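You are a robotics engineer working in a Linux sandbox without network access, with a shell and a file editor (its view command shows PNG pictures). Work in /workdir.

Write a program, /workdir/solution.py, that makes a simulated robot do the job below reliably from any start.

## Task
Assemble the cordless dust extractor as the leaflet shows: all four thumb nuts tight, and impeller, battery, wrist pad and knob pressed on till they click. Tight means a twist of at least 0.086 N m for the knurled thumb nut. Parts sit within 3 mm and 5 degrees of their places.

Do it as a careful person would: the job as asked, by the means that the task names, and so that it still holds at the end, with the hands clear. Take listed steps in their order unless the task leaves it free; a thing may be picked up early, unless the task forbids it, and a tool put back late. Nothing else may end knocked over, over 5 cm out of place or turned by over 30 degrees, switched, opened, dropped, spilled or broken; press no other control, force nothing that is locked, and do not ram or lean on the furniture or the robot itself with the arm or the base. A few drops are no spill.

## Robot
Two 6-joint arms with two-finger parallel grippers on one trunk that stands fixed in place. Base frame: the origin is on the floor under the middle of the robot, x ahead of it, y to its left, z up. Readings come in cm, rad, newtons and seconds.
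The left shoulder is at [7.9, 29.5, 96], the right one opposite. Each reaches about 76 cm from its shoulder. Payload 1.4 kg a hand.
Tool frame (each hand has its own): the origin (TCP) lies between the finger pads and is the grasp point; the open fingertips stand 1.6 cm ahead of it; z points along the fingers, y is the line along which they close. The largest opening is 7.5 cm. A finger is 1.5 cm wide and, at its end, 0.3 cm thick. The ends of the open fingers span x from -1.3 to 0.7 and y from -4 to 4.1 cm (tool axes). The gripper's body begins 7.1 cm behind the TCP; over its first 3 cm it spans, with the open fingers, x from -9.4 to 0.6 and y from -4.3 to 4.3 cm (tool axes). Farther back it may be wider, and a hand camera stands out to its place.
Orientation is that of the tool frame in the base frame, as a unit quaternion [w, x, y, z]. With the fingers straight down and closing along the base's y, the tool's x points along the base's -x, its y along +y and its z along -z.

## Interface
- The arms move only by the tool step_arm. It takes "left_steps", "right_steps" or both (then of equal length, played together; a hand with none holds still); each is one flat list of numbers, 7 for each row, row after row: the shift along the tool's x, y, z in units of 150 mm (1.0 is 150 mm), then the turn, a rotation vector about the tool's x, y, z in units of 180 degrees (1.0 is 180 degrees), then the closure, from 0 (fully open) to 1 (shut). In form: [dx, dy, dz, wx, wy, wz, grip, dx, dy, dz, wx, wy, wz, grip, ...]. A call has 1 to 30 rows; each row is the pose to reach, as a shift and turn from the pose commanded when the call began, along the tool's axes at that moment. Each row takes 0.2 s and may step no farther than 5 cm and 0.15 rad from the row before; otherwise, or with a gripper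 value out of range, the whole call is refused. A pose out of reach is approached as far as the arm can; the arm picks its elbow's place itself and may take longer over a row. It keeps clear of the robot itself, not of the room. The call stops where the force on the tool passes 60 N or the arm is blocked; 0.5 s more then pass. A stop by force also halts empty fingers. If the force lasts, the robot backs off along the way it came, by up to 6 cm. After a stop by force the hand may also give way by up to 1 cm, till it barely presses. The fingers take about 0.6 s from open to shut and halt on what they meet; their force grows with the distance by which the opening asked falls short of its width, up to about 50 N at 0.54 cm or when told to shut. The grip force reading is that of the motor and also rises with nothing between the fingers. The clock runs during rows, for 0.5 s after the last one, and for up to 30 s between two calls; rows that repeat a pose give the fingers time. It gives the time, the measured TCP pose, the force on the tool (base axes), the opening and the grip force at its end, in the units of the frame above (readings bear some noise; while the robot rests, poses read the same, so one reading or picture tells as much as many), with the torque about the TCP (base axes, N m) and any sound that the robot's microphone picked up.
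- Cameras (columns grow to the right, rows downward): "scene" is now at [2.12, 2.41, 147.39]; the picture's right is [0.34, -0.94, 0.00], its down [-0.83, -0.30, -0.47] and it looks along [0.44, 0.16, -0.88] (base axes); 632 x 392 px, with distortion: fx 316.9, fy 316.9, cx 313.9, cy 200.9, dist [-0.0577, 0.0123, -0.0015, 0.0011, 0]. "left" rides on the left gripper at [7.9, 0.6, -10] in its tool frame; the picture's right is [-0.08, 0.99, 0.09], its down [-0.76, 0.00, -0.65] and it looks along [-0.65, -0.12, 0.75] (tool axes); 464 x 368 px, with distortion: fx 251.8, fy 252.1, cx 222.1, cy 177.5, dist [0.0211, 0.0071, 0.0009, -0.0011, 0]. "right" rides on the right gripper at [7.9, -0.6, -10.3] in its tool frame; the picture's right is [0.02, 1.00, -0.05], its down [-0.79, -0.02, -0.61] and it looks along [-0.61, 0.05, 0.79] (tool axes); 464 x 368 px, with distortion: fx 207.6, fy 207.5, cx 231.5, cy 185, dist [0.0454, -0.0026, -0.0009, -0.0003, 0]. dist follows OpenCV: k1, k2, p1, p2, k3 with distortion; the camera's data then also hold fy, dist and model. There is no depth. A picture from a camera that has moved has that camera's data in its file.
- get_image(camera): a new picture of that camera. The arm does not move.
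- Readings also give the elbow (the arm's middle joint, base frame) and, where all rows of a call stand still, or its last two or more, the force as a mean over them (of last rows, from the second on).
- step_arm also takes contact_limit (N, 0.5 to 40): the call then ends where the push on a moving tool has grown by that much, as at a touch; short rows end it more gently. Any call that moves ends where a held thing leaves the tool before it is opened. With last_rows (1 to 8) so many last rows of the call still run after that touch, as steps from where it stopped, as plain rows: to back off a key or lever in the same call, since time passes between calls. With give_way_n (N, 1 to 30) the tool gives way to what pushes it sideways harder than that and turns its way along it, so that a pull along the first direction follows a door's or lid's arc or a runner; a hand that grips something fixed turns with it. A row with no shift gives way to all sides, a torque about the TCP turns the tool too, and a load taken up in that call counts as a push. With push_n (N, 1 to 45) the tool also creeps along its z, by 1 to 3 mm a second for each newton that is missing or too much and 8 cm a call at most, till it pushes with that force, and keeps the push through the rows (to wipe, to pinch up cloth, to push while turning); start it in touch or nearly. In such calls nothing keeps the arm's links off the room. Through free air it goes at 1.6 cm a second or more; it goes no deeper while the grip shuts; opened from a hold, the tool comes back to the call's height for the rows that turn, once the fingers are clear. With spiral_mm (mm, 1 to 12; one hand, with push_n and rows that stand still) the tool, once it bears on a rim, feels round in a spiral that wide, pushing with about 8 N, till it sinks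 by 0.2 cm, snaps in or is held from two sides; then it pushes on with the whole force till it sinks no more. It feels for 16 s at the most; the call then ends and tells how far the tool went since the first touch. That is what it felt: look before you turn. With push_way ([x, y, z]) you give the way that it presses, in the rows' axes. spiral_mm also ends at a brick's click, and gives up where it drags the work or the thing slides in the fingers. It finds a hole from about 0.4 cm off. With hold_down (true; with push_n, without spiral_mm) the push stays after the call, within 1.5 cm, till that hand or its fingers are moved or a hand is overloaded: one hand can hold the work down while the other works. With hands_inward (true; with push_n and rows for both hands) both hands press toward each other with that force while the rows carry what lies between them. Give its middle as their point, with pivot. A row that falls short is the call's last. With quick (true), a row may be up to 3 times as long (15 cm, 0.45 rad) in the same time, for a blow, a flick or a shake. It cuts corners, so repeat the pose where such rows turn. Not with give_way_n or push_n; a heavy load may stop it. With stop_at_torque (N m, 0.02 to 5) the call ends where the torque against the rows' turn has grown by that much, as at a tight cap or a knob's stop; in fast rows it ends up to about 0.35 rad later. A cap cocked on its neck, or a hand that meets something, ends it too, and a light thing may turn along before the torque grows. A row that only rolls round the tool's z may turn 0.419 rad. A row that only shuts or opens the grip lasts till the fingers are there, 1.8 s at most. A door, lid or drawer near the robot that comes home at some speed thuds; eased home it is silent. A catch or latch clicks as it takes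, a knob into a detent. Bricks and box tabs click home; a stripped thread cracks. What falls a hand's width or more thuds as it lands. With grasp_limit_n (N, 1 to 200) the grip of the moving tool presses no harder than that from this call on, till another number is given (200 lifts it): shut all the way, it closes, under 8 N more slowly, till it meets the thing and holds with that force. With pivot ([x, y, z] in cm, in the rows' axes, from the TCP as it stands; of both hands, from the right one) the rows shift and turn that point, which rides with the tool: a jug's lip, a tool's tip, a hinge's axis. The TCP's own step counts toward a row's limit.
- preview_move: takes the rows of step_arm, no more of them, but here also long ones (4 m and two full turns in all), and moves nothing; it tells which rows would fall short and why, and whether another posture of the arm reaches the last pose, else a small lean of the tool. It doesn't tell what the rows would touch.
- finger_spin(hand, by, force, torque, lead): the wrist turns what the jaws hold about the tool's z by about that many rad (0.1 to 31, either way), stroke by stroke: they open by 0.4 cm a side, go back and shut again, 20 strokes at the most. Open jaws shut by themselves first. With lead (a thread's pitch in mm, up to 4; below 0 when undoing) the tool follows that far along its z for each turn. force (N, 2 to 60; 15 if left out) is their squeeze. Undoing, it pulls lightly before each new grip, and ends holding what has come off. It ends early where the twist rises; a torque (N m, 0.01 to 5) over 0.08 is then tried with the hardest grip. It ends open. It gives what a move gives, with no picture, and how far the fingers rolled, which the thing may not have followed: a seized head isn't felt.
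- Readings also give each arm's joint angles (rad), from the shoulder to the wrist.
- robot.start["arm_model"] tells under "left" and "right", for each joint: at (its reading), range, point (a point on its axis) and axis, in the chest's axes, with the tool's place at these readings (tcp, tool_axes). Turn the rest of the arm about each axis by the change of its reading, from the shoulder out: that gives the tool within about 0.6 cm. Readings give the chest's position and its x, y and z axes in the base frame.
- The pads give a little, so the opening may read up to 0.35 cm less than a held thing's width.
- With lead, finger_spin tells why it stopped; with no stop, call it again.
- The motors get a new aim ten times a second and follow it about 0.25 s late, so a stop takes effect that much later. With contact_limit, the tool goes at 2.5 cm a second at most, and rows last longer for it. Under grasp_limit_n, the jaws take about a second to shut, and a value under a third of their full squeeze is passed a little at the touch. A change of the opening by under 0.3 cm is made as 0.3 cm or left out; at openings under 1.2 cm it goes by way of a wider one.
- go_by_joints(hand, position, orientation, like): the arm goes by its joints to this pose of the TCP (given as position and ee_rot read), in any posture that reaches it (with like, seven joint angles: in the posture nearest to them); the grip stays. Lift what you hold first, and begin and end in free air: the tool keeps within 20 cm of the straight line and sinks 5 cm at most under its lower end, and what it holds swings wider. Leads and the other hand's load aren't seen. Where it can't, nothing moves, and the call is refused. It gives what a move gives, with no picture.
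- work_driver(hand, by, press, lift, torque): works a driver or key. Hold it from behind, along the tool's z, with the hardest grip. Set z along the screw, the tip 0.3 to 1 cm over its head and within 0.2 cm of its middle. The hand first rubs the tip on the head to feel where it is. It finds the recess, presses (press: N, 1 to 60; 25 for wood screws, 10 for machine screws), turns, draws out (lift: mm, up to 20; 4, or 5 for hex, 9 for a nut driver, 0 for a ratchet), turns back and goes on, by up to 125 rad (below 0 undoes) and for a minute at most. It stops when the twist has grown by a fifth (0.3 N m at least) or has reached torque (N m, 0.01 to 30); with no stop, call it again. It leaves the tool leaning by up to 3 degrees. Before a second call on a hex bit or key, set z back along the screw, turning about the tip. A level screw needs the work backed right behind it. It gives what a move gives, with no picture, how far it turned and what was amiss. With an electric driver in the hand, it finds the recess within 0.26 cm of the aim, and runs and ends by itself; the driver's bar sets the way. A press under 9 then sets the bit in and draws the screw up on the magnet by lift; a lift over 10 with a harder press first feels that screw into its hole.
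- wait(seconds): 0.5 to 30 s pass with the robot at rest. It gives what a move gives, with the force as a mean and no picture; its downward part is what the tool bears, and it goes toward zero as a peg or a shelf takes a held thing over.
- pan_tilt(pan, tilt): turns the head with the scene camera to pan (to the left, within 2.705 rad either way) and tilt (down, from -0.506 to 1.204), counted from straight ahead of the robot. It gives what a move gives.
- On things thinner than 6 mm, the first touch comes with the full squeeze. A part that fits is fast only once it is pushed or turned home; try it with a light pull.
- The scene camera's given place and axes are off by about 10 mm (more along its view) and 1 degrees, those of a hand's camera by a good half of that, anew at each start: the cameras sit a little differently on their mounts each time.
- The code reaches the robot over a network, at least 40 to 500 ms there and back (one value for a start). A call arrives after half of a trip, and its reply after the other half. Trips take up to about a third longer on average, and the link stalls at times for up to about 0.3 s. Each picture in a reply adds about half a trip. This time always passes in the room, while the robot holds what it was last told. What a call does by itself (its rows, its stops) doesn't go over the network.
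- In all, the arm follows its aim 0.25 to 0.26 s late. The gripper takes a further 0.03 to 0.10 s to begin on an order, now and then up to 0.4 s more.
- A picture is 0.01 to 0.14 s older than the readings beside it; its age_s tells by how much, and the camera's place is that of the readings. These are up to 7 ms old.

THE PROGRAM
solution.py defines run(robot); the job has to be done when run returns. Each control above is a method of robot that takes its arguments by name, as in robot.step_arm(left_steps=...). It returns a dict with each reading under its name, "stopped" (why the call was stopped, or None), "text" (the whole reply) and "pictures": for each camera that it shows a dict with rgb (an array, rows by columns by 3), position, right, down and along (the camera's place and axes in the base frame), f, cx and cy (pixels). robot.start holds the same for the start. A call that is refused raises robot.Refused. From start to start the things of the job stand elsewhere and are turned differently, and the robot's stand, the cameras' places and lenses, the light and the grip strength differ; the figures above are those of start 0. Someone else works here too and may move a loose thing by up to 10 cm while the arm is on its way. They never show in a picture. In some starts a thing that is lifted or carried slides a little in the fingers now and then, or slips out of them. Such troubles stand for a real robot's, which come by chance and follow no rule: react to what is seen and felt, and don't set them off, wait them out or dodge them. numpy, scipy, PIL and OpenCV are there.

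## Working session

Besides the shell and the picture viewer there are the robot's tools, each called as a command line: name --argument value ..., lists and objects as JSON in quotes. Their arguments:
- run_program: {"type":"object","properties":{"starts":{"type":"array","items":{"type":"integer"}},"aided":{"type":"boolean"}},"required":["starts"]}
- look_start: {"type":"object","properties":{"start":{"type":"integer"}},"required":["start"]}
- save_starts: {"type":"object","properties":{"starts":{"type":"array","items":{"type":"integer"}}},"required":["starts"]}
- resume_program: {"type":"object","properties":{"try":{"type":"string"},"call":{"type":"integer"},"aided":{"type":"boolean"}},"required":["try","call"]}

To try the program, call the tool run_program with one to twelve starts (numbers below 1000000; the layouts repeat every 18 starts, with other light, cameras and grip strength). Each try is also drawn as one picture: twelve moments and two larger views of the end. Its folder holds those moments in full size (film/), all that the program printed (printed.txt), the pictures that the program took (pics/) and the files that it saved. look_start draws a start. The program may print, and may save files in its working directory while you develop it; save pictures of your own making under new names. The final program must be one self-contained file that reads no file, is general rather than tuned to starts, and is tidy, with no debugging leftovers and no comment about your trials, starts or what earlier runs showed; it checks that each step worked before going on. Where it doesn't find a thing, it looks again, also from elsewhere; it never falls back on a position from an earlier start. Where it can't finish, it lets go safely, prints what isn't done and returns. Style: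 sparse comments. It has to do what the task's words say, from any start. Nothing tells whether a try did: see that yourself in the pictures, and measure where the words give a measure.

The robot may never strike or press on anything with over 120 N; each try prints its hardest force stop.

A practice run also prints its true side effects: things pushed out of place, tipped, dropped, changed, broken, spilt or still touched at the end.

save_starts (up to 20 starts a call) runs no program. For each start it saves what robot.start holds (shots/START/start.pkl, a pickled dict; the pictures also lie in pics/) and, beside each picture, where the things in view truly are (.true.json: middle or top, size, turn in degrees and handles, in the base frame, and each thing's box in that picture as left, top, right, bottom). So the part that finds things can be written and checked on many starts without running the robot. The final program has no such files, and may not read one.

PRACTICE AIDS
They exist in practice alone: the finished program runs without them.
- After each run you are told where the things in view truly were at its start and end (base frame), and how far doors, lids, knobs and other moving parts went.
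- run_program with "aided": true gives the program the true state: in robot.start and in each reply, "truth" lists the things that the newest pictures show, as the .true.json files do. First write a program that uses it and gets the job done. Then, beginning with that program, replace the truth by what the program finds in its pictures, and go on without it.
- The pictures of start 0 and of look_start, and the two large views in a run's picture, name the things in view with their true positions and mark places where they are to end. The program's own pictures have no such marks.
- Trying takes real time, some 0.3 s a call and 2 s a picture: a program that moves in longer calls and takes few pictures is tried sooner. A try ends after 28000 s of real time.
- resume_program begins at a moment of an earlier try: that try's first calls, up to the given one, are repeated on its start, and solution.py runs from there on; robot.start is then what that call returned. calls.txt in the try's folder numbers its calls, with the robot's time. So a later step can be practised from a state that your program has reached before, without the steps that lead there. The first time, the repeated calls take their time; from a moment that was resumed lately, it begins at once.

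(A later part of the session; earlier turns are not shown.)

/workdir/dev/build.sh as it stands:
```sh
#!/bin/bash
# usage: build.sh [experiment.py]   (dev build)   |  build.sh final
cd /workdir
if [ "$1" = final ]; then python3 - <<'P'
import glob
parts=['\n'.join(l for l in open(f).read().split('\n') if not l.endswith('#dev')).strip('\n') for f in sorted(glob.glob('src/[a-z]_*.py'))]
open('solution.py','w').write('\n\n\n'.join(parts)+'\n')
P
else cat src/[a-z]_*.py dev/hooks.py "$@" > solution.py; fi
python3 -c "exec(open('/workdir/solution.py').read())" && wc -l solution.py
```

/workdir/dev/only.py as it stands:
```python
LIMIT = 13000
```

run_program --starts '[162,163,164,165,166,167,168,169,170,171]'

```text
start 162: the program ran to its end; ended at 2361 s after 1195 calls; force stops 0; side effects: none; picture: runs/039_start162/film.png
truly, at the start (base frame, cm): extractor chassis middle [50.2, 4.1, 78.0], turned -92.0 degrees; rubber damper middle [50.7, 29.8, 75.5], turned 84.0 degrees; rubber damper middle [31.0, 25.0, 74.6], turned -59.0 degrees; rubber damper middle [43.3, -9.0, 75.5], turned 15.0 degrees; rubber damper middle [34.7, -5.7, 74.6], turned -88.0 degrees; fan frame middle [57.2, 20.5, 76.2], turned -74.0 degrees; extractor hood middle [48.1, 43.0, 79.1], turned 150.0 degrees; pleated filter middle [58.2, -13.2, 76.1], turned 130.0 degrees; top grille middle [59.0, -27.9, 76.0], turned 100.0 degrees; fan impeller middle [47.4, 19.0, 76.6], turned 89.0 degrees; knurled thumb nut middle [34.5, -2.3, 75.0], turned -80.0 degrees; knurled thumb nut middle [48.8, -34.9, 75.6], turned 55.0 degrees; knurled thumb nut middle [43.7, -17.9, 75.6], turned 1.0 degrees; knurled thumb nut middle [44.3, -29.6, 75.6], turned 130.0 degrees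; battery pack middle [30.8, 32.4, 75.0], turned 108.0 degrees; wrist pad middle [35.0, -22.4, 76.4], turned 81.0 degrees
truly, at the end (base frame, cm): extractor chassis middle [44.6, 6.5, 78.0], turned -94.0 degrees; rubber damper middle [51.0, 9.6, 77.4], turned -41.0 degrees; fan frame middle [47.2, 6.3, 79.1], turned -94.0 degrees; extractor hood middle [47.2, 6.2, 80.6], turned 86.0 degrees; pleated filter middle [47.1, 6.2, 83.5], turned 86.0 degrees; top grille middle [47.1, 6.2, 85.2], turned 176.0 degrees; fan impeller middle [47.2, 6.3, 80.0], turned 64.0 degrees; knurled thumb nut middle [43.4, 3.0, 81.0], turned 5.0 degrees; knurled thumb nut middle [43.9, 10.1, 81.0], turned 96.0 degrees; knurled thumb nut middle [51.1, 9.6, 81.0], turned 52.0 degrees; knurled thumb nut middle [50.5, 2.4, 81.0], turned 155.0 degrees; wrist pad middle [38.6, 8.9, 78.2], turned 85.0 degrees; speed knob middle [38.1, 2.3, 77.4], turned -66.0 degrees

start 163: the program ran to its end; ended at 2690 s after 1199 calls; force stops 0; side effects: none; picture: runs/039_start163/film.png
truly, at the start (base frame, cm): extractor chassis middle [51.1, -6.5, 78.6], turned 79.0 degrees; rubber damper middle [30.8, 18.6, 75.3], turned -30.0 degrees; rubber damper middle [42.1, 24.6, 76.2], turned 52.0 degrees; rubber damper middle [35.7, -5.4, 76.2], turned -3.0 degrees; rubber damper middle [37.1, 3.6, 76.2], turned -19.0 degrees; fan frame middle [56.5, 13.5, 76.9], turned -24.0 degrees; extractor hood middle [56.4, 35.1, 79.6], turned -100.0 degrees; pleated filter middle [52.1, -24.4, 76.8], turned 106.0 degrees; top grille middle [52.4, -40.7, 76.7], turned -21.0 degrees; fan impeller middle [45.3, 10.1, 77.2], turned 136.0 degrees; knurled thumb nut middle [33.6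, -14.8, 76.3], turned -66.0 degrees; knurled thumb nut middle [40.3, -41.0, 76.3], turned 131.0 degrees; knurled thumb nut middle [42.4, -29.4, 76.3], turned -127.0 degrees; knurled thumb nut middle [35.6, -40.8, 76.3], turned 45.0 degrees; battery pack middle [45.2, 28.5, 76.6], turned -52.0 degrees; wrist pad middle [29.5, -31.7, 77.1], turned -60.0 degrees
truly, at the end (base frame, cm): extractor chassis middle [39.1, -5.9, 78.5], turned 89.0 degrees; rubber damper middle [32.9, -9.4, 77.9], turned 44.0 degrees; fan frame middle [36.5, -5.9, 79.7], turned -1.0 degrees; extractor hood middle [36.5, -5.9, 81.1], turned 179.0 degrees; pleated filter middle [36.4, -5.9, 84.0], turned 89.0 degrees; top grille middle [36.4, -6.0, 85.8], turned -1.0 degrees; fan impeller middle [36.5, -5.9, 80.5], turned 124.0 degrees; knurled thumb nut middle [40.2, -2.4, 81.6], turned -132.0 degrees; knurled thumb nut middle [33.0, -2.2, 81.5], turned 162.0 degrees; knurled thumb nut middle [40.0, -9.5, 81.6], turned -124.0 degrees; knurled thumb nut middle [32.8, -9.4, 81.5], turned 73.0 degrees; wrist pad middle [45.3, -8.1, 78.8], turned 88.0 degrees; speed knob middle [45.5, -1.5, 78.0], turned 3.0 degrees

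start 164: the program ran to its end; ended at 2974 s after 1475 calls; force stops 0; side effects: none; picture: runs/039_start164/film.png
truly, at the start (base frame, cm): extractor chassis middle [52.1, 1.0, 78.3], turned -45.0 degrees; rubber damper middle [33.6, 23.8, 75.8], turned -62.0 degrees; rubber damper middle [34.7, 20.4, 75.8], turned -115.0 degrees; rubber damper middle [37.4, 10.2, 75.8], turned -63.0 degrees; rubber damper middle [31.5, 6.5, 74.9], turned 127.0 degrees; fan frame middle [52.3, 21.2, 76.6], turned 6.0 degrees; extractor hood middle [41.8, 34.1, 79.5], turned 33.0 degrees; pleated filter middle [68.0, -5.0, 76.4], turned 152.0 degrees; top grille middle [79.3, -16.4, 76.4], turned 32.0 degrees; fan impeller middle [45.2, 11.6, 76.9], turned 77.0 degrees; knurled thumb nut middle [66.4, -30.1, 76.0], turned -147.0 degrees; knurled thumb nut middle [71.1, -30.5, 76.0], turned 43.0 degrees; knurled thumb nut middle [53.2, -22.5, 75.1], turned 62.0 degrees; knurled thumb nut middle [60.9, -30.6, 75.1], turned -90.0 degrees; battery pack middle [25.2, 11.7, 75.9], turned 166.0 degrees; wrist pad middle [63.2, -19.1, 77.1], turned -5.0 degrees
truly, at the end (base frame, cm): extractor chassis middle [49.2, 2.3, 78.3], turned -69.0 degrees; extractor hood middle [51.6, 3.2, 80.9], turned -69.0 degrees; pleated filter middle [51.7, 3.1, 83.8], turned 111.0 degrees; top grille middle [51.6, 3.1, 85.6], turned 21.0 degrees; wrist pad middle [42.7, 2.0, 78.5], turned 110.0 degrees; speed knob middle [45.1, -4.2, 77.7], turned 17.0 degrees

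start 165: the program ran to its end; ended at 2668 s after 1175 calls; force stops 0; side effects: none; picture: runs/039_start165/film.png
truly, at the start (base frame, cm): extractor chassis middle [56.6, -4.5, 78.1], turned 79.0 degrees; rubber damper middle [47.2, 35.5, 74.7], turned -132.0 degrees; rubber damper middle [34.8, 28.0, 75.6], turned -147.0 degrees; rubber damper middle [33.3, 2.1, 74.7], turned -39.0 degrees; rubber damper middle [48.1, -21.6, 75.6], turned -133.0 degrees; fan frame middle [53.8, 17.8, 76.4], turned 38.0 degrees; extractor hood middle [60.7, 34.5, 79.1], turned 129.0 degrees; pleated filter middle [57.0, -19.7, 76.2], turned -103.0 degrees; top grille middle [57.6, -36.5, 76.2], turned 160.0 degrees; fan impeller middle [38.4, 12.8, 76.7], turned -17.0 degrees; knurled thumb nut middle [50.5, -45.2, 74.9], turned -168.0 degrees; knurled thumb nut middle [44.8, -15.2, 75.8], turned -165.0 degrees; knurled thumb nut middle [38.3, -25.4, 75.8], turned 73.0 degrees; knurled thumb nut middle [32.4, -28.2, 74.9], turned -140.0 degrees; battery pack middle [42.9, 28.0, 76.1], turned -144.0 degrees; wrist pad middle [46.0, -36.0, 76.9], turned 92.0 degrees
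truly, at the end (base frame, cm): extractor chassis middle [45.0, -1.3, 78.1], turned 87.0 degrees; fan frame middle [42.5, -1.0, 79.3], turned -3.0 degrees; extractor hood middle [42.4, -1.1, 80.7], turned 87.0 degrees; pleated filter middle [42.3, -1.2, 83.6], turned -93.0 degrees; top grille middle [42.3, -1.2, 85.4], turned 177.0 degrees; fan impeller middle [42.5, -1.0, 80.1], turned -18.0 degrees; knurled thumb nut middle [46.2, 2.3, 81.2], turned -56.0 degrees; knurled thumb nut middle [45.8, -4.9, 81.2], turned -162.0 degrees; wrist pad middle [51.1, -3.6, 78.3], turned -94.0 degrees

start 166: the program ran to its end; ended at 2573 s after 1170 calls; force stops 0; side effects: none; picture: runs/039_start166/film.png
truly, at the start (base frame, cm): extractor chassis middle [34.2, 5.1, 77.3], turned 89.0 degrees; rubber damper middle [37.0, 41.1, 73.9], turned 75.0 degrees; rubber damper middle [19.5, 14.1, 73.9], turned 136.0 degrees; fan frame middle [41.9, 19.5, 75.5], turned 168.0 degrees; extractor hood middle [43.9, 31.3, 78.5], turned 87.0 degrees; pleated filter middle [44.9, -12.7, 75.4], turned -74.0 degrees; top grille middle [41.7, -30.0, 75.3], turned 89.0 degrees; fan impeller middle [29.2, 23.4, 75.9], turned 67.0 degrees; knurled thumb nut middle [22.7, -9.4, 74.9], turned -133.0 degrees; knurled thumb nut middle [20.5, -36.7, 74.9], turned 82.0 degrees; knurled thumb nut middle [28.0, -27.4, 74.9], turned -20.0 degrees; knurled thumb nut middle [20.9, -33.4, 74.9], turned 106.0 degrees; battery pack middle [22.9, 35.9, 75.2], turned -65.0 degrees; wrist pad middle [29.9, -33.9, 76.0], turned 51.0 degrees; speed knob middle [18.9, -17.5, 74.1], turned -32.0 degrees; extractor lesson board middle [35.0, 1.1, 74.1], turned -91.0 degrees
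truly, at the end (base frame, cm): extractor chassis middle [34.1, 5.1, 77.3], turned 89.0 degrees; rubber damper middle [35.0, 1.6, 76.7], turned -66.0 degrees; fan frame middle [31.4, 5.3, 78.4], turned 179.0 degrees; extractor hood middle [31.4, 5.2, 79.9], turned 89.0 degrees; pleated filter middle [31.4, 5.1, 82.8], turned -91.0 degrees; top grille middle [31.4, 5.1, 84.5], turned 179.0 degrees; fan impeller middle [31.4, 5.3, 79.2], turned 52.0 degrees; knurled thumb nut middle [35.0, 1.6, 80.3], turned 167.0 degrees; knurled thumb nut middle [35.1, 8.7, 80.3], turned 55.0 degrees; knurled thumb nut middle [28.0, 8.9, 80.3], turned 74.0 degrees; knurled thumb nut middle [27.8, 1.7, 80.3], turned -6.0 degrees; wrist pad middle [40.2, 3.0, 77.4], turned 88.0 degrees; pink t-shirt middle [61.6, -41.0, 77.8], its own corners (two of the hem, then the upper outer ends) [[52.2, -41.7, 73.7], [62.6, -39.2, 73.5], [53.3, -53.8, 74.6], [54.8, -35.0, 73.5]], the middle of its top edge [72.5, -44.4, 73.9], 12% lying open

start 167: the program crashed; ended at 158 s after 78 calls; force stops 0; side effects: none; picture: runs/039_start167/film.png
truly, at the start (base frame, cm): extractor chassis middle [42.3, -5.0, 78.2], turned 95.0 degrees; rubber damper middle [36.4, 20.5, 75.7], turned -86.0 degrees; rubber damper middle [37.8, 17.8, 75.7], turned 10.0 degrees; rubber damper middle [29.7, -5.0, 75.7], turned 7.0 degrees; rubber damper middle [29.4, 0.4, 75.7], turned 144.0 degrees; fan frame middle [52.6, 9.3, 76.5], turned 55.0 degrees; extractor hood middle [49.2, 24.9, 79.4], turned -60.0 degrees; pleated filter middle [47.6, -40.7, 76.3], turned -77.0 degrees; top grille middle [44.8, -24.0, 76.3], turned 79.0 degrees; fan impeller middle [40.4, 9.8, 76.8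], turned -94.0 degrees; knurled thumb nut middle [29.6, -11.2, 75.9], turned -162.0 degrees; knurled thumb nut middle [32.4, -22.0, 75.9], turned 45.0 degrees; knurled thumb nut middle [23.2, -33.2, 75.0], turned 19.0 degrees; knurled thumb nut middle [24.4, -40.9, 75.0], turned -101.0 degrees; battery pack middle [28.4, 25.4, 76.2], turned -157.0 degrees; wrist pad middle [30.8, -34.1, 77.0], turned -5.0 degrees
truly, at the end (base frame, cm): extractor chassis middle [42.3, -5.0, 78.2], turned 95.0 degrees; rubber damper middle [36.4, 20.5, 75.7], turned -86.0 degrees; rubber damper middle [37.8, 17.8, 75.7], turned 10.0 degrees; rubber damper middle [29.7, -5.0, 75.7], turned 7.0 degrees; rubber damper middle [43.7, -31.8, 75.7], turned 61.0 degrees; fan frame middle [52.6, 9.3, 76.5], turned 55.0 degrees; extractor hood middle [49.2, 24.9, 79.4], turned -60.0 degrees; pleated filter middle [47.6, -40.7, 76.3], turned -77.0 degrees; top grille middle [44.8, -24.0, 76.3], turned 79.0 degrees; fan impeller middle [40.4, 9.8, 76.8], turned -94.0 degrees; knurled thumb nut middle [29.6, -11.2, 75.9], turned -162.0 degrees; knurled thumb nut middle [32.4, -22.0, 75.9], turned 45.0 degrees; knurled thumb nut middle [23.2, -33.2, 75.0], turned 19.0 degrees; battery pack middle [28.4, 25.4, 76.2], turned -157.0 degrees; wrist pad middle [30.8, -34.1, 77.0], turned -5.0 degrees; speed knob middle [25.6, -7.7, 75.1], turned -170.0 degrees
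Traceback (most recent call last):
  File "solution.py", line 2391, in run
    job.do(left[0])
    ~~~~~~^^^^^^^^^
  File "solution.py", line 2381, in do
    part = self.persist(self.place, step)
  File "solution.py", line 2367, in persist
    self.recover()
    ~~~~~~~~~~~~^^
  File "solution.py", line 2009, in recover
    self.lose(arm.held, arm.tool[:3, 3])
    ~~~~~~~~~^^^^^^^^^^^^^^^^^^^^^^^^^^^
  File "solution.py", line 1526, in lose
    self.things.remove(thing)
    ~~~~~~~~~~~~~~~~~~^^^^^^^
ValueError: list.remove(x): x not in list

start 168: the program ran to its end; ended at 2409 s after 1150 calls; force stops 0; side effects: none; picture: runs/039_start168/film.png
truly, at the start (base frame, cm): extractor chassis middle [47.1, 9.8, 78.7], turned 80.0 degrees; rubber damper middle [31.5, 43.7, 76.2], turned 40.0 degrees; rubber damper middle [24.5, 39.1, 75.3], turned 31.0 degrees; rubber damper middle [33.9, 26.5, 76.2], turned -67.0 degrees; rubber damper middle [32.3, 19.4, 76.2], turned -105.0 degrees; fan frame middle [54.3, 28.2, 76.9], turned -91.0 degrees; extractor hood middle [54.1, 50.3, 79.7], turned 124.0 degrees; pleated filter middle [55.2, -5.7, 76.8], turned 115.0 degrees; top grille middle [56.9, -21.4, 76.7], turned 128.0 degrees; fan impeller middle [42.4, 26.8, 77.3], turned 62.0 degrees; knurled thumb nut middle [32.6, 8.4, 76.3], turned 118.0 degrees; knurled thumb nut middle [34.2, -1.8, 76.3], turned 84.0 degrees; knurled thumb nut middle [41.6, -11.5, 76.3], turned 139.0 degrees; knurled thumb nut middle [31.3, -23.2, 75.4], turned 70.0 degrees; battery pack middle [37.5, 42.3, 76.6], turned -176.0 degrees; wrist pad middle [43.3, -22.1, 77.4], turned 97.0 degrees
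truly, at the end (base frame, cm): extractor chassis middle [40.7, 8.4, 78.7], turned 89.0 degrees; rubber damper middle [41.8, 11.9, 78.1], turned -129.0 degrees; fan frame middle [38.1, 8.5, 79.8], turned -91.0 degrees; extractor hood middle [38.1, 8.4, 81.3], turned 89.0 degrees; pleated filter middle [38.1, 8.5, 84.2], turned 89.0 degrees; top grille middle [38.0, 8.3, 85.9], turned 179.0 degrees; fan impeller middle [38.1, 8.5, 80.7], turned 35.0 degrees; knurled thumb nut middle [41.6, 4.8, 81.7], turned 96.0 degrees; knurled thumb nut middle [41.8, 11.9, 81.7], turned 68.0 degrees; wrist pad middle [46.9, 6.2, 78.9], turned 88.0 degrees

start 169: the program ran to its end; ended at 2196 s after 1042 calls; force stops 0; side effects: none; picture: runs/039_start169/film.png
truly, at the start (base frame, cm): extractor chassis middle [52.5, -7.3, 77.7], turned 84.0 degrees; rubber damper middle [38.2, 26.8, 75.2], turned -147.0 degrees; rubber damper middle [36.6, 23.1, 75.2], turned 157.0 degrees; rubber damper middle [39.6, -0.5, 75.2], turned 73.0 degrees; rubber damper middle [33.8, 4.1, 74.3], turned 4.0 degrees; fan frame middle [58.9, 9.0, 76.0], turned -172.0 degrees; extractor hood middle [56.6, 27.1, 78.9], turned 57.0 degrees; pleated filter middle [54.2, -24.3, 75.8], turned 63.0 degrees; top grille middle [54.3, -40.2, 75.8], turned 85.0 degrees; fan impeller middle [48.1, 8.6, 76.3], turned -130.0 degrees; knurled thumb nut middle [35.9, -8.5, 75.4], turned -20.0 degrees; knurled thumb nut middle [36.7, -12.5, 75.4], turned 49.0 degrees; knurled thumb nut middle [45.3, -28.4, 75.4], turned 107.0 degrees; knurled thumb nut middle [38.6, -39.9, 75.4], turned 36.0 degrees; battery pack middle [47.0, 21.1, 75.7], turned 143.0 degrees; wrist pad middle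 [42.7, -36.8, 76.5], turned 107.0 degrees
truly, at the end (base frame, cm): extractor chassis middle [44.5, -5.9, 77.7], turned 86.0 degrees; rubber damper middle [38.1, -9.0, 77.1], turned 178.0 degrees; fan frame middle [41.9, -5.7, 78.9], turned 176.0 degrees; extractor hood middle [41.8, -5.8, 80.3], turned -4.0 degrees; pleated filter middle [41.8, -5.8, 83.2], turned 86.0 degrees; top grille middle [41.8, -5.8, 85.0], turned 176.0 degrees; fan impeller middle [41.9, -5.7, 79.7], turned -157.0 degrees; knurled thumb nut middle [45.2, -9.6, 80.8], turned -30.0 degrees; knurled thumb nut middle [38.1, -9.1, 80.8], turned 61.0 degrees; wrist pad middle [50.5, -8.4, 77.9], turned -94.0 degrees; speed knob middle [51.0, -1.8, 77.1], turned -110.0 degrees

start 170: the program ran to its end; ended at 2277 s after 1086 calls; force stops 0; side effects: none; picture: runs/039_start170/film.png
truly, at the start (base frame, cm): extractor chassis middle [37.8, -15.0, 78.6], turned 94.0 degrees; rubber damper middle [42.1, 20.7, 76.1], turned 150.0 degrees; rubber damper middle [43.7, 14.3, 76.1], turned -5.0 degrees; rubber damper middle [33.0, -2.7, 76.1], turned 123.0 degrees; rubber damper middle [31.7, 6.0, 76.1], turned 138.0 degrees; fan frame middle [53.7, 1.0, 76.9], turned -91.0 degrees; extractor hood middle [56.7, 22.2, 79.7], turned -148.0 degrees; pleated filter middle [47.4, -45.2, 76.7], turned 87.0 degrees; top grille middle [47.4, -30.5, 76.7], turned -74.0 degrees; fan impeller middle [43.2, 1.6, 77.2], turned 112.0 degrees; knurled thumb nut middle [35.1, -27.2, 76.3], turned -92.0 degrees; knurled thumb nut middle [36.7, -51.2, 76.3], turned 44.0 degrees; knurled thumb nut middle [39.2, -41.2, 76.3], turned -34.0 degrees; knurled thumb nut middle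 [23.4, -46.5, 75.4], turned 29.0 degrees; battery pack middle [28.7, 14.1, 75.7], turned -80.0 degrees; wrist pad middle [24.0, -35.4, 77.0], turned 89.0 degrees
truly, at the end (base frame, cm): extractor chassis middle [36.2, -15.0, 78.6], turned 94.0 degrees; rubber damper middle [30.3, -19.0, 78.0], turned 95.0 degrees; fan frame middle [33.6, -15.1, 79.8], turned -176.0 degrees; extractor hood middle [33.6, -15.2, 81.2], turned -176.0 degrees; pleated filter middle [33.6, -15.2, 84.1], turned 94.0 degrees; top grille middle [33.5, -15.3, 85.9], turned -86.0 degrees; fan impeller middle [33.6, -15.1, 80.6], turned 92.0 degrees; knurled thumb nut middle [30.3, -18.9, 81.7], turned -100.0 degrees; knurled thumb nut middle [37.5, -18.5, 81.7], turned 66.0 degrees; knurled thumb nut middle [29.8, -11.8, 81.7], turned -9.0 degrees; knurled thumb nut middle [37.0, -11.3, 81.7], turned 43.0 degrees; wrist pad middle [42.6, -16.5, 78.8], turned 94.0 degrees; speed knob middle [42.1, -10.0, 78.0], turned -65.0 degrees; extractor lesson board middle [43.0, -15.0, 75.5], turned -97.0 degrees

start 171: the program ran to its end; ended at 2394 s after 1143 calls; force stops 0; side effects: none; picture: runs/039_start171/film.png
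truly, at the start (base frame, cm): extractor chassis middle [39.8, 0.8, 78.0], turned -94.0 degrees; rubber damper middle [29.7, 40.1, 75.6], turned 137.0 degrees; rubber damper middle [32.4, 29.0, 75.6], turned -86.0 degrees; rubber damper middle [26.5, -5.2, 75.6], turned -4.0 degrees; rubber damper middle [28.1, 18.0, 75.6], turned -101.0 degrees; fan frame middle [47.3, 18.0, 76.3], turned 81.0 degrees; extractor hood middle [48.2, 33.3, 79.3], turned -165.0 degrees; pleated filter middle [43.3, -15.2, 76.2], turned -143.0 degrees; top grille middle [43.7, -31.7, 76.1], turned 92.0 degrees; fan impeller middle [36.3, 13.5, 76.6], turned 148.0 degrees; knurled thumb nut middle [22.5, 5.3, 75.0], turned 89.0 degrees; knurled thumb nut middle [23.7, -34.8, 75.7], turned -64.0 degrees; knurled thumb nut middle [30.6, -19.1, 75.7], turned 55.0 degrees; battery pack middle [22.5, 37.4, 75.1], turned 59.0 degrees; wrist pad middle [30.4, -26.3, 76.8], turned -7.0 degrees; speed knob middle [33.3, -11.4, 75.8], turned -69.0 degrees
truly, at the end (base frame, cm): extractor chassis middle [38.3, 1.3, 78.0], turned -93.0 degrees; rubber damper middle [44.6, 4.6, 77.5], turned -118.0 degrees; fan frame middle [40.9, 1.2, 79.2], turned 87.0 degrees; extractor hood middle [40.8, 1.1, 80.7], turned 177.0 degrees; pleated filter middle [40.8, 1.2, 83.6], turned -93.0 degrees; top grille middle [40.7, 1.1, 85.3], turned 177.0 degrees; fan impeller middle [40.8, 1.2, 80.0], turned 138.0 degrees; knurled thumb nut middle [44.6, 4.6, 81.1], turned -96.0 degrees; knurled thumb nut middle [44.2, -2.6, 81.1], turned 37.0 degrees; knurled thumb nut middle [37.5, 4.9, 81.1], turned 15.0 degrees; knurled thumb nut middle [37.1, -2.2, 81.1], turned 75.0 degrees; wrist pad middle [32.2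, 3.6, 78.2], turned 86.0 degrees; speed knob middle [31.8, -3.0, 77.4], turned -15.0 degrees; pink t-shirt middle [60.9, -43.0, 78.5], its own corners (two of the hem, then the upper outer ends) [[51.5, -43.1, 74.5], [62.0, -41.3, 74.3], [52.0, -55.3, 75.4], [54.5, -36.6, 74.3]], the middle of its top edge [71.7, -47.0, 74.6], 12% lying open
```

```bash
cd /workdir; for d in runs/039_*; do echo "$d: $(cat $d/printed.txt | head -3)"; done; ls runs/039_start167 runs/039_start167/pics | head -80; tail -35 runs/039_start167/calls.txt | cut -c1-200
```

```text
runs/039_start162: 
runs/039_start163: 
runs/039_start164: 
runs/039_start165: 
runs/039_start166: 
runs/039_start167: Traceback (most recent call last):
  File "<frozen runpy>", line 203, in _run_module_as_main
  File "<frozen runpy>", line 88, in _run_code
runs/039_start168: 
runs/039_start169: 
runs/039_start170: 
runs/039_start171: 
runs/039_start167:
calls.txt
film
film.png
pics
printed.txt
solution.py

runs/039_start167/pics:
000_left.json
000_left.png
000_right.json
000_right.png
000_scene.json
000_scene.png
005_scene.json
005_scene.png
009_right.json
009_right.png
012_right.json
012_right.png
014_right.json
014_right.png
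017_right.json
017_right.png
019_right.json
019_right.png
022_right.json
022_right.png
024_right.json
024_right.png
026_right.json
026_right.png
029_right.json
029_right.png
031_right.json
031_right.png
037_left.json
037_left.png
039_left.json
039_left.png
042_left.json
042_left.png
044_left.json
044_left.png
047_left.json
047_left.png
049_left.json
049_left.png
052_left.json
052_left.png
054_left.json
054_left.png
056_left.json
056_left.png
059_left.json
059_left.png
065_right.json
065_right.png
069_right.json
069_right.png
076_right.json
076_right.png
079_right.json
079_right.png
080_right.json
080_right.png
082_right.json
082_right.png
086_right.json
086_right.png
091_scene.json
091_scene.png
092_scene.json
092_scene.png
095_right.json
095_right.png
44 81.0 s step_arm
45 81.1 s get_image
46 83.3 s step_arm
47 83.5 s get_image
48 110.7 s step_arm
49 111.5 s go_by_joints
50 116.9 s step_arm
51 117.1 s get_image
52 118.5 s step_arm
53 120.1 s step_arm
54 121.8 s step_arm
55 121.9 s get_image
56 123.7 s step_arm
57 125.8 s step_arm
58 127.2 s step_arm
59 131.2 s step_arm
60 131.4 s get_image
61 132.8 s step_arm
62 134.2 s step_arm
63 134.4 s get_image
64 134.7 s get_image
65 136.7 s step_arm
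66 136.8 s get_image
67 138.6 s step_arm
68 140.3 s step_arm
69 140.5 s get_image
70 141.9 s step_arm
71 143.6 s step_arm
72 147.7 s step_arm
73 147.8 s get_image
74 148.7 s get_image
75 152.0 s go_by_joints
76 156.1 s step_arm
77 156.3 s get_image
78 157.6 s step_arm
```

View /workdir/runs/039_start167/film.png

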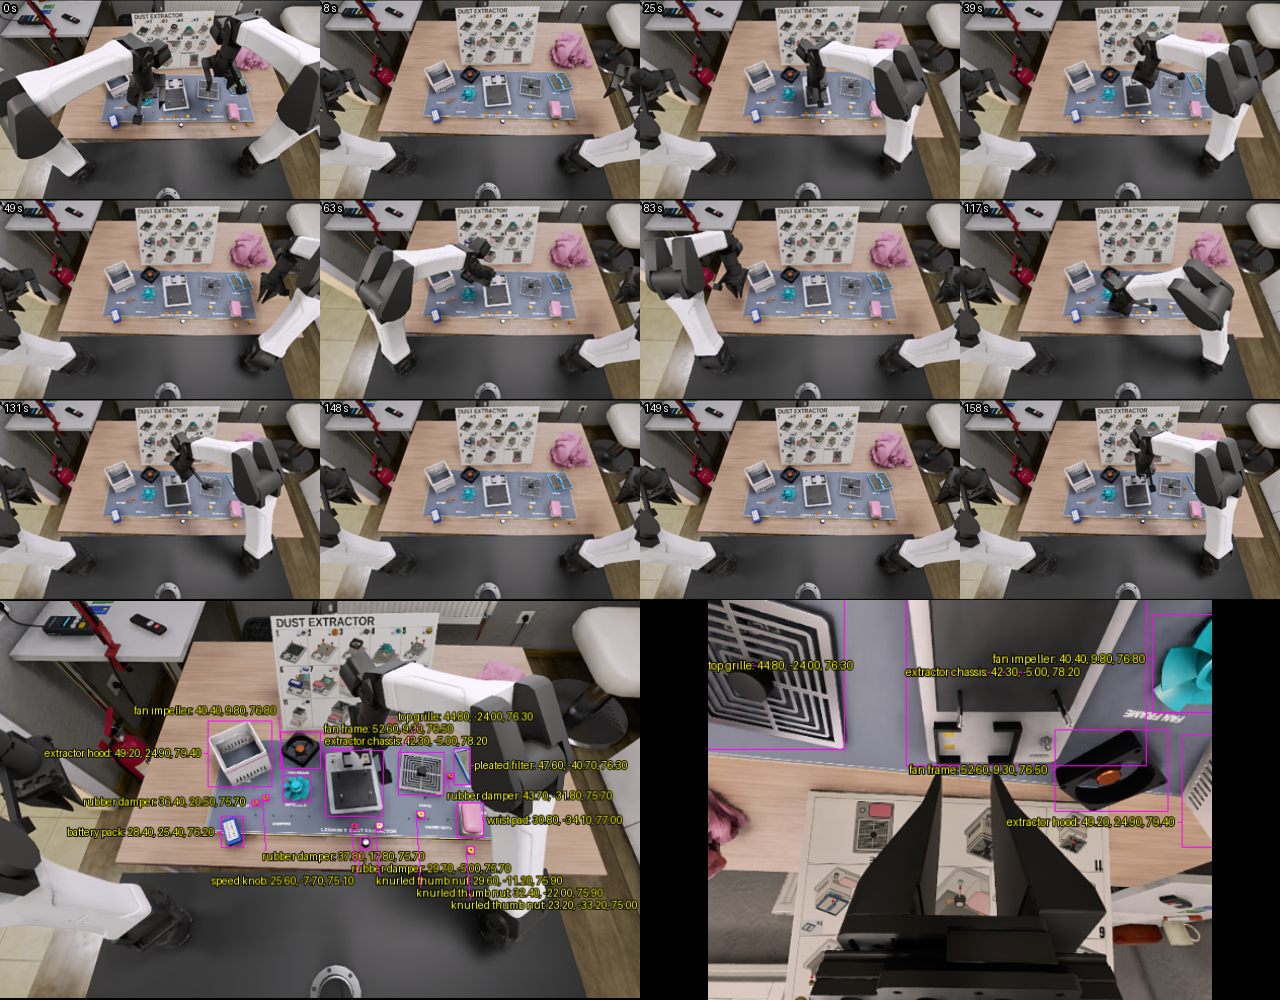

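```bash
cd /workdir && cat > dev/pics <<'E'
#!/usr/bin/env python3
# pics RUN_startN from to [cols] : contact sheet of a run's own pictures
import sys,glob,cv2,numpy as np,re,os
d,a,b=sys.argv[1],int(sys.argv[2]),int(sys.argv[3]);cols=int(sys.argv[4]) if len(sys.argv)>4 else 3
fs=sorted((int(os.path.basename(f).split('_')[0]),f) for f in glob.glob(f'/workdir/runs/{d}/pics/*.png'))
ims=[]
for n,f in fs:
    if a<=n<=b:
        im=cv2.imread(f)
        if 'scene' not in f: im=im[::-1,::-1].copy()
        im=cv2.resize(im,(1380//cols,1095//cols),interpolation=cv2.INTER_AREA)
        cv2.putText(im,os.path.basename(f),(3,14),0,.5,(0,255,255),1,cv2.LINE_AA);ims.append(im)
ims+=[ims[0]*0]*(-len(ims)%cols)
cv2.imwrite('/workdir/v/a.png',np.vstack([np.hstack(ims[k:k+cols]) for k in range(0,len(ims),cols)]))
E
chmod +x dev/pics; dev/pics 039_start167 65 95
```

```text
(no output)
```

View /workdir/v/a.png

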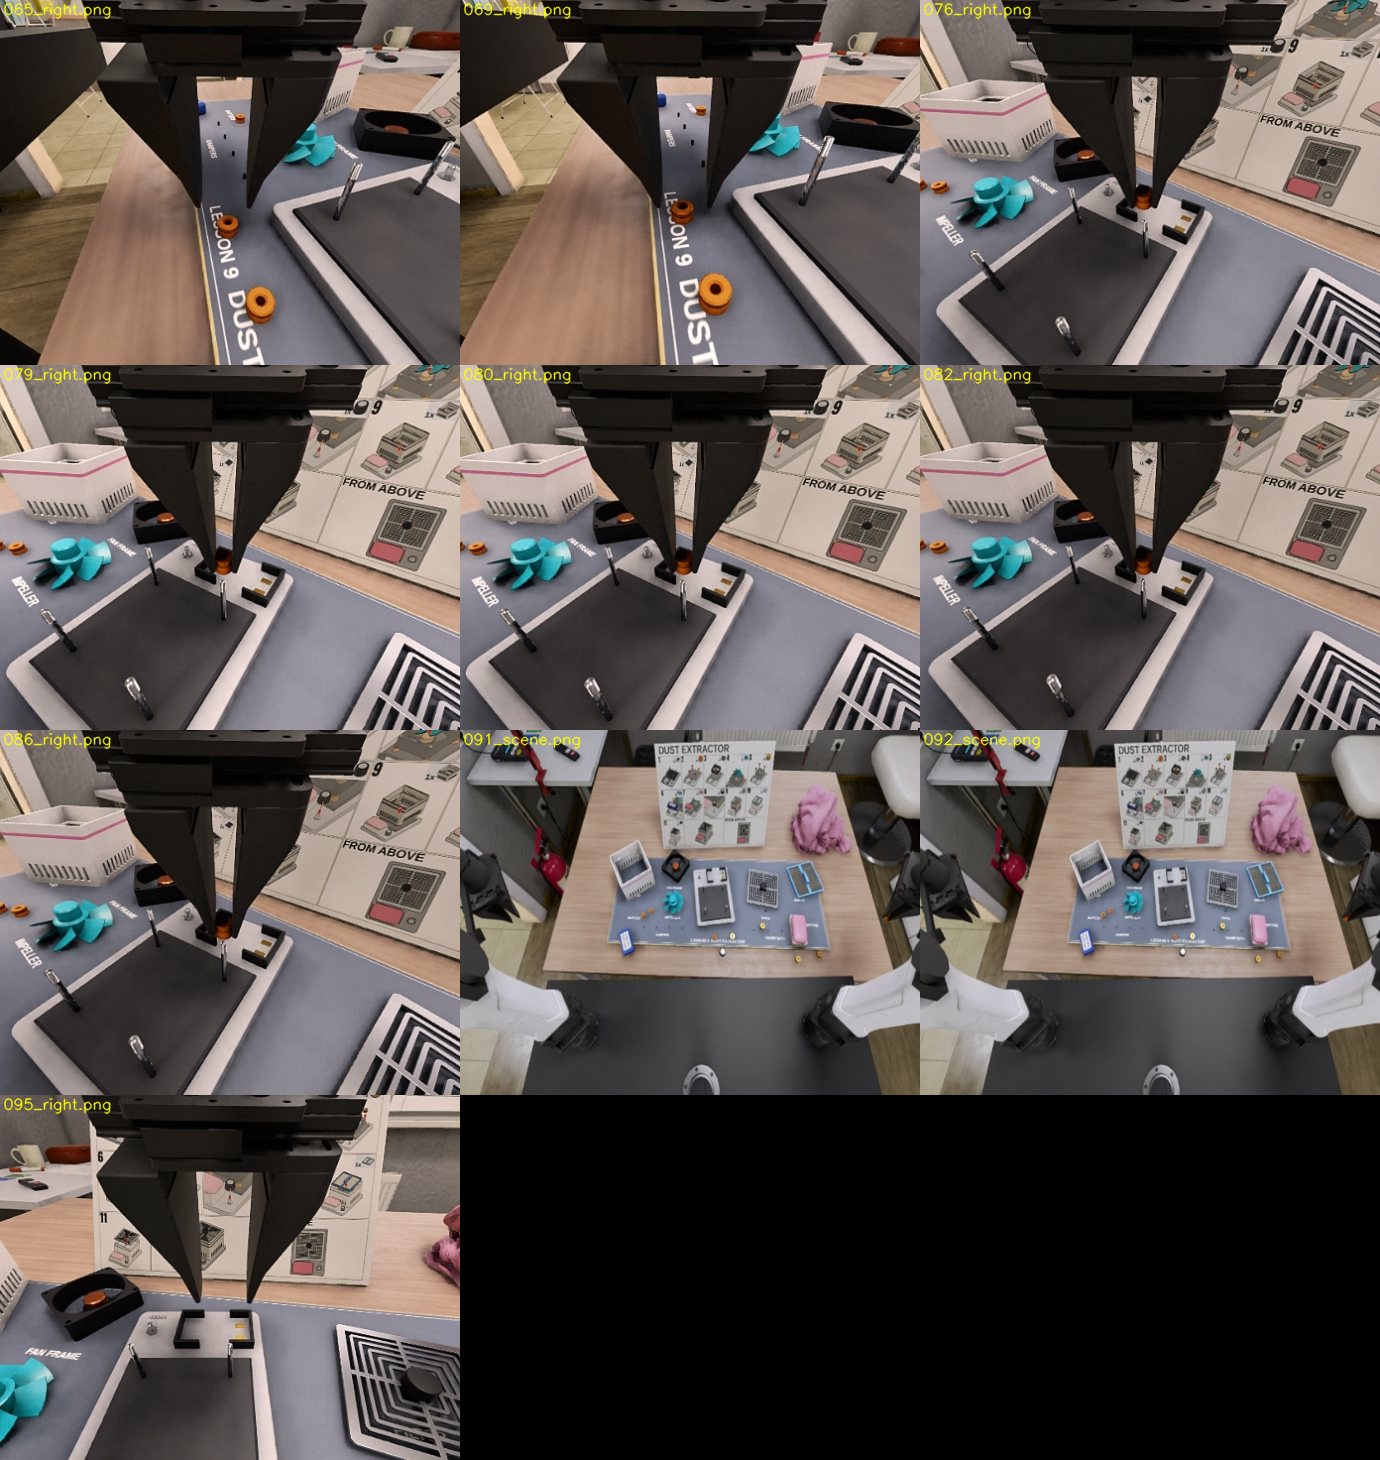

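```bash
cd /workdir && cat dev/dry.py; sed -n 90,140p dev/tools.py; cat dev/full.py; sed -n 38,70p dev/hooks.py
```

```text
exec(open('/workdir/dev/tools.py').read())
OUT=[]
def say(*a):
    if a[0]=='PICK': OUT.append('%s%d%s'%(a[2][0].upper(),round(a[5]),'*'*int(a[6])+'^'*(sys._getframe(1).f_locals['hold'].lift>0))); CUR[0]=sys._getframe(1).f_locals['hold']
    elif a[0]=='DRAG': OUT[-1]='drag(%.0f y%.0f)'%(float(a[3][1:6]),float(a[3].split('y')[1][:-1]))
    elif a[0]=='PECK' and sys._getframe(1).f_locals['arm'].q[2]<.8: OUT.append('e%.2f'%sys._getframe(1).f_locals['arm'].q[2])
    elif a[0]=='  dipped' and sys._getframe(1).f_locals['arm'].q[2]<.7: OUT.append('pe%.2f'%sys._getframe(1).f_locals['arm'].q[2])
    elif a[0]=='plan' and 7<a[1]<1e9: OUT.append('s%.0f'%a[1])
    elif a[0]=='SET DOWN': OUT.append('>down')
    elif a[0]=='STAND UP': OUT.append('standup(%.0f)'%a[1])
    elif a[0]=='RAKE': OUT.append('rake%s'%(a[1:],))
    elif a[0]=='TIGHTEN': OUT.append('t%s%d:%.1f'%(a[1][0].upper(),a[2],a[3]))
    elif a[0]=='TROUBLE': OUT.append('!!'+str(a[1]))
    elif a[0]=='travel' and a[4]>.8: OUT.append('short%.1f'%a[4])
def follow(s,path,opening=None,extra=0):
    s.q=s.motor=s.aim=np.array(path[-1]); s.twist=.4 if NOW[0] and NOW[0].turned>41 else .06; s.reply={s.hand+'_grasp_force':0,s.hand+'_wrist_force':0}
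    if opening is not None: s.width=s.opening=opening
def grip(s,opening,squeeze=200): s.opening=opening; s.width=opening or CUR[0].width
def dip(s,goal,point,force=0):
    q=s.q.copy(); q[1]-=s.height(goal,point)/s.jacobian(point)[2,1]; follow(s,[q]); s.sounds.append('snap')
Arm.follow=follow; Arm.grip=grip; Arm.dip=dip; Arm.play=Arm.ease=lambda *a,**k:None
def trim(s,goal,point,tol): d=s.landing(goal,point)[1]; d[1]=0; follow(s,[s.q+d])
Arm.trim=trim
CUR=[None]; NOW=[None]
class Dry(Job):
    def look(s,arm): return type('V',(),dict(tool=arm.tool))
    def sight_base(s,*a,**k): pass
    sight_small=sight_large=sight_held=take_stock=peek=sight_base
    def sits(s,*a): return True
    stands_pull=sits
    def tighten(s,nut): NOW[0]=nut; CUR[0]=NUT.holds[0]; Job.tighten(s,nut); NOW[0]=None
    def lose(s,t,p):
        tilt=round(tilt_of(t.T)/(np.pi/2))*np.pi/2; t.T=shift(*t.middle[:2],s.level)@tipped(t.kind,tilt,np.arctan2(t.T[1,2],t.T[0,2]))
def world(n,rng):
    H=Dry(Fake(n)); B,tr=load('/workdir/dev/layouts.pkl')[n]; H.board=Thing(BOARD,B)
    for t in tr:
        for nm,k in NAMES.items():
            if nm in t['name']:
                T=tpose(t)
                if k.small and t['tilt']>15: T=shift(*T[:2,3],tpose(truth_of('chassis',tr)[0])[2,3]-.9)@tipped(k,t['tilt']*DEG,yaw_of(B)+np.pi)
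                H.things.append(Thing(k,T))
    H.chassis=[t for t in H.things if t.kind is CHASSIS][0]; H.chassis.seat=np.eye(4); H.board.T[2,3]=H.chassis.T[2,3]-.9
    for t in H.things:
        if not t.kind.small and t is not H.chassis and t.T[2,3]<H.level-.3: t.T=resting(t.kind,t.T,t.T[:3,3]+50*UP,H.board.T,.1)[-1]
    for nm,T in load('/workdir/dev/extras.pkl').get(n,[]):
        if nm=='knob' and not H.loose(KNOB): H.things.append(Thing(KNOB,H.board.T@T))
    for a in H.arms: follow(a,[a.cal.joints(H.rest(a.side))])
    return H
if __name__=='__main__':
  for n in map(int,sys.argv[1:]):
    H=world(n%18,np.random.default_rng(n)); DEV['patience']=0; line=[]; t0=time.time()
    for st in STEPS:
        OUT.clear(); CUR[0]=st.kind
        if not H.loose(st.kind): line.append(st.kind.name[-4:]+' -'); continue
        H.missing=lambda k:False
        try: H.do(st)
        except Trouble as e:
            for a in H.arms:
                if a.held: a.held.grip=None; a.held=None
            t=H.loose(st.kind)[0]; t.seat=st.seat; t.T=H.chassis.T@st.seat
        line.append(" ".join(OUT))
    print(n,'(%.0f %.0f y%.0f)'%(*H.chassis.T[:2,3],yaw_of(H.chassis.T)/DEG),'%.0fs'%(time.time()-t0),'|'.join(line).replace('mper ','').replace(' nut ','').replace('cannot be got at','NOGET').replace('the ','').replace('thumb',''),flush=True)
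        F=[type('F',(),d) for d in L if d['kind']=='fit' and d['n']==n]
        if r and hasattr(v,'tool'): ims.append(draw(v,fits=F,s=size/2/r,box=around(v,apply(v.tool,at),r),text=f'{n} {v.tag}',gamma=gamma))
        else: ims.append(draw(v,fits=F,s=size/v.size[0],text=f'{n} {v.tag}',gamma=gamma,flip=hasattr(v,'tool')))
    sheet(ims,cols,'/workdir/'+out)
class Fake:
    Refused=Exception
    def __init__(s,n=0): s.start=load(f'/workdir/shots/{n}/start.pkl')
def say(*a): print(*[round(float(x),2) if isinstance(x,(float,np.floating)) else x for x in a])
def keep(*a,**k): pass

NAMES={'chassis':CHASSIS,'damper':DAMPER,'thumb nut':NUT,'knob':KNOB,'fan frame':FRAME,'impeller':IMPELLER,'battery':BATTERY,'wrist pad':PAD,'hood':HOOD,'filter':FILTER,'grille':GRILLE}
def surveyed(run,cls=None):
    H=restore(Fake(),cls or Eyes,run+'/cp_cal'); V=[v for v in views(run) if v.tag in ('','cal','survey')]; seen={}
    for v in V:
        if v.hand!='scene': H.arms[v.hand=='right'].place(v)
        for t in v.truth or []:
            if not any(n==t['name'] and norm(np.subtract(c,t['centre']))<1 for n,c in seen): seen[t['name'],tuple(t['centre'])]=t
    W=H.chassis.T@inv(tpose(truth_of('chassis',list(seen.values()))[0]))
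    return H,V,[(k,apply(W,t['centre']),t['tilt'],t) for t in seen.values() for n,k in NAMES.items() if n in t['name']]
def middle_of(k,T): return Thing(k,T).middle
def run(robot):
    DEV['patience'] = 5; first = 0; t0 = time.time()
    try:
        if robot.start['clock'] > 1:
            q = np.r_[robot.start['left_joint angles'], robot.start['right_joint angles']][[0, 1, 3, 4, 5, 6, 7, 8, 10, 11, 12, 13]]
            import glob
            far = lambda p: abs(np.concatenate([a[0]['motor'] for a in pickle.load(open(p, 'rb'))['arms']]) - q).max()
            p = min(sorted(glob.glob('/workdir/runs/*/cp_s*.pkl'))[::-1], key=far); say('restore', p, far(p))
            H = restore(robot, Job, p[len('/workdir/runs/'):-4]); first = int(p.split('cp_s')[1][:2])
        else:
            H = Job(Counted(robot)); H.get_ready()
        for k in [k for k in ONLY if k >= first]:
            checkpoint(H, 's%02d' % k); say('STEP', k, STEPS[k].kind.name, 'real', int(time.time() - t0)); DEV['deadline'] = min(time.time() + 4200, t0 + LIMIT)
            try: H.do(STEPS[k])
            except Exception as e:
                say('FAILED', k, e, '' if isinstance(e, Trouble) else traceback.format_exc()); print('failed', k, e)
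                if DEV['tag'] != 'tighten': return
                DEV['deadline'] = t0 + LIMIT; H.recover()
        H.park(); H.overview(); say('FINAL', *[s.kind.name[-4:] + true_rel(s.kind.name, s.seat)[4:] for s in STEPS], 'real', int(time.time() - t0))
    except Exception: say('CRASH', traceback.format_exc()); print('crash')
LIMIT = 5400
ONLY = range(16)
def dev_where(H, arm, seat):
    if not DEV['truth']: return ''
    H.look(arm); return true_rel(arm.held.kind.name, seat)
def checkpoint(H, name):
    plain = lambda o, *no: {k: v for k, v in vars(o).items() if k not in no}
    d = dict(active=H.active and H.active.hand, last={k.name: v for k, v in H.last_seen.items()}, n=H.robot.n, views=DEV['n'], board=H.board.T, shelf=H.shelf.T, things=[(t.kind.name, plain(t, 'kind', 'hold')) for t in H.things], rest={k: v for k, v in vars(H).items() if isinstance(v, (np.ndarray, float, int, str))},
             arms=[(plain(a, 'robot', 'cal', 'held', 'reply', 'sounds', 'first_view'), plain(a.cal), H.things.index(a.held) if a.held else None) for a in H.arms])
    pickle.dump(d, open(f'cp_{name}.pkl', 'wb')); say('CHECKPOINT', name, 'call', H.robot.n)
def restore(robot, cls, path):
    d = pickle.load(open('/workdir/runs/' + path + '.pkl', 'rb')); H = cls(Counted(robot, d['n'])); DEV['n'] = d['views']; vars(H).update(d['rest'])
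    kinds = {k.name: k for k in globals().values() if isinstance(k, Kind)}
    H.things = [Thing(kinds[n], v['T']) for n, v in d['things']]
    for t, (n, v) in zip(H.things, d['things']): vars(t).update(v)
    H.board = Thing(BOARD, d['board']); H.shelf.T = d.get('shelf', shift(*np.mean([a[1]['x'][:3] for a in d['arms']], 0) + 79 * UP)); H.chassis = [t for t in H.things if t.kind is CHASSIS][0]
    for a, (u, c, h) in zip(H.arms, d['arms']): vars(a).update(u); vars(a.cal).update(c); a.held = None if h is None else H.things[h]
    for a in H.arms:
        if 'cov' in vars(a.cal): del a.cal.cov; a.cal.x[:18] = a.cal.USUAL[:18]; a.cal.solve(8)
    H.active = {a.hand: a for a in H.arms}.get(d.get('active')); H.last_seen = {kinds[k]: v for k, v in d.get('last', {}).items()}; H.chassis.seat = np.eye(4)
    return H
```

```bash
cd /workdir && cp solution.py snaps/final_039.py && printf 'LIMIT = 900\nONLY = range(2)\n' > dev/only.py && dev/build.sh dev/full.py dev/only.py
```

```text
2534 solution.py
```

run_program --starts '[167]' --aided true

```text
start 167: the program ran to its end; ended at 189 s after 100 calls; force stops 0; side effects: none; picture: runs/040_start167/film.png
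truly, at the start (base frame, cm): extractor chassis middle [42.3, -5.0, 78.2], turned 95.0 degrees; rubber damper middle [36.4, 20.5, 75.7], turned -86.0 degrees; rubber damper middle [37.8, 17.8, 75.7], turned 10.0 degrees; rubber damper middle [29.7, -5.0, 75.7], turned 7.0 degrees; rubber damper middle [29.4, 0.4, 75.7], turned 144.0 degrees; fan frame middle [52.6, 9.3, 76.5], turned 55.0 degrees; extractor hood middle [49.2, 24.9, 79.4], turned -60.0 degrees; pleated filter middle [47.6, -40.7, 76.3], turned -77.0 degrees; top grille middle [44.8, -24.0, 76.3], turned 79.0 degrees; fan impeller middle [40.4, 9.8, 76.8], turned -94.0 degrees; knurled thumb nut middle [29.6, -11.2, 75.9], turned -162.0 degrees; knurled thumb nut middle [32.4, -22.0, 75.9], turned 45.0 degrees; knurled thumb nut middle [23.2, -33.2, 75.0], turned 19.0 degrees; knurled thumb nut middle [24.4, -40.9, 75.0], turned -101.0 degrees; battery pack middle [28.4, 25.4, 76.2], turned -157.0 degrees; wrist pad middle [30.8, -34.1, 77.0], turned -5.0 degrees
truly, at the end (base frame, cm): extractor chassis middle [42.3, -5.0, 78.2], turned 95.0 degrees; rubber damper middle [36.4, 20.5, 75.7], turned -86.0 degrees; rubber damper middle [37.8, 17.8, 75.7], turned 10.0 degrees; rubber damper middle [36.4, -9.1, 77.6], turned -1.0 degrees; rubber damper middle [43.6, -8.5, 77.6], turned 103.0 degrees; fan frame middle [52.6, 9.3, 76.5], turned 55.0 degrees; extractor hood middle [49.2, 24.9, 79.4], turned -60.0 degrees; pleated filter middle [47.6, -40.7, 76.3], turned -77.0 degrees; top grille middle [44.8, -24.0, 76.3], turned 79.0 degrees; fan impeller middle [40.4, 9.8, 76.8], turned -94.0 degrees; knurled thumb nut middle [29.6, -11.2, 75.9], turned -162.0 degrees; knurled thumb nut middle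 [32.4, -22.0, 75.9], turned 45.0 degrees; knurled thumb nut middle [23.2, -33.2, 75.0], turned 19.0 degrees; knurled thumb nut middle [24.4, -40.9, 75.0], turned -101.0 degrees; battery pack middle [28.4, 25.4, 76.2], turned -157.0 degrees; wrist pad middle [30.8, -34.1, 77.0], turned -5.0 degrees
```

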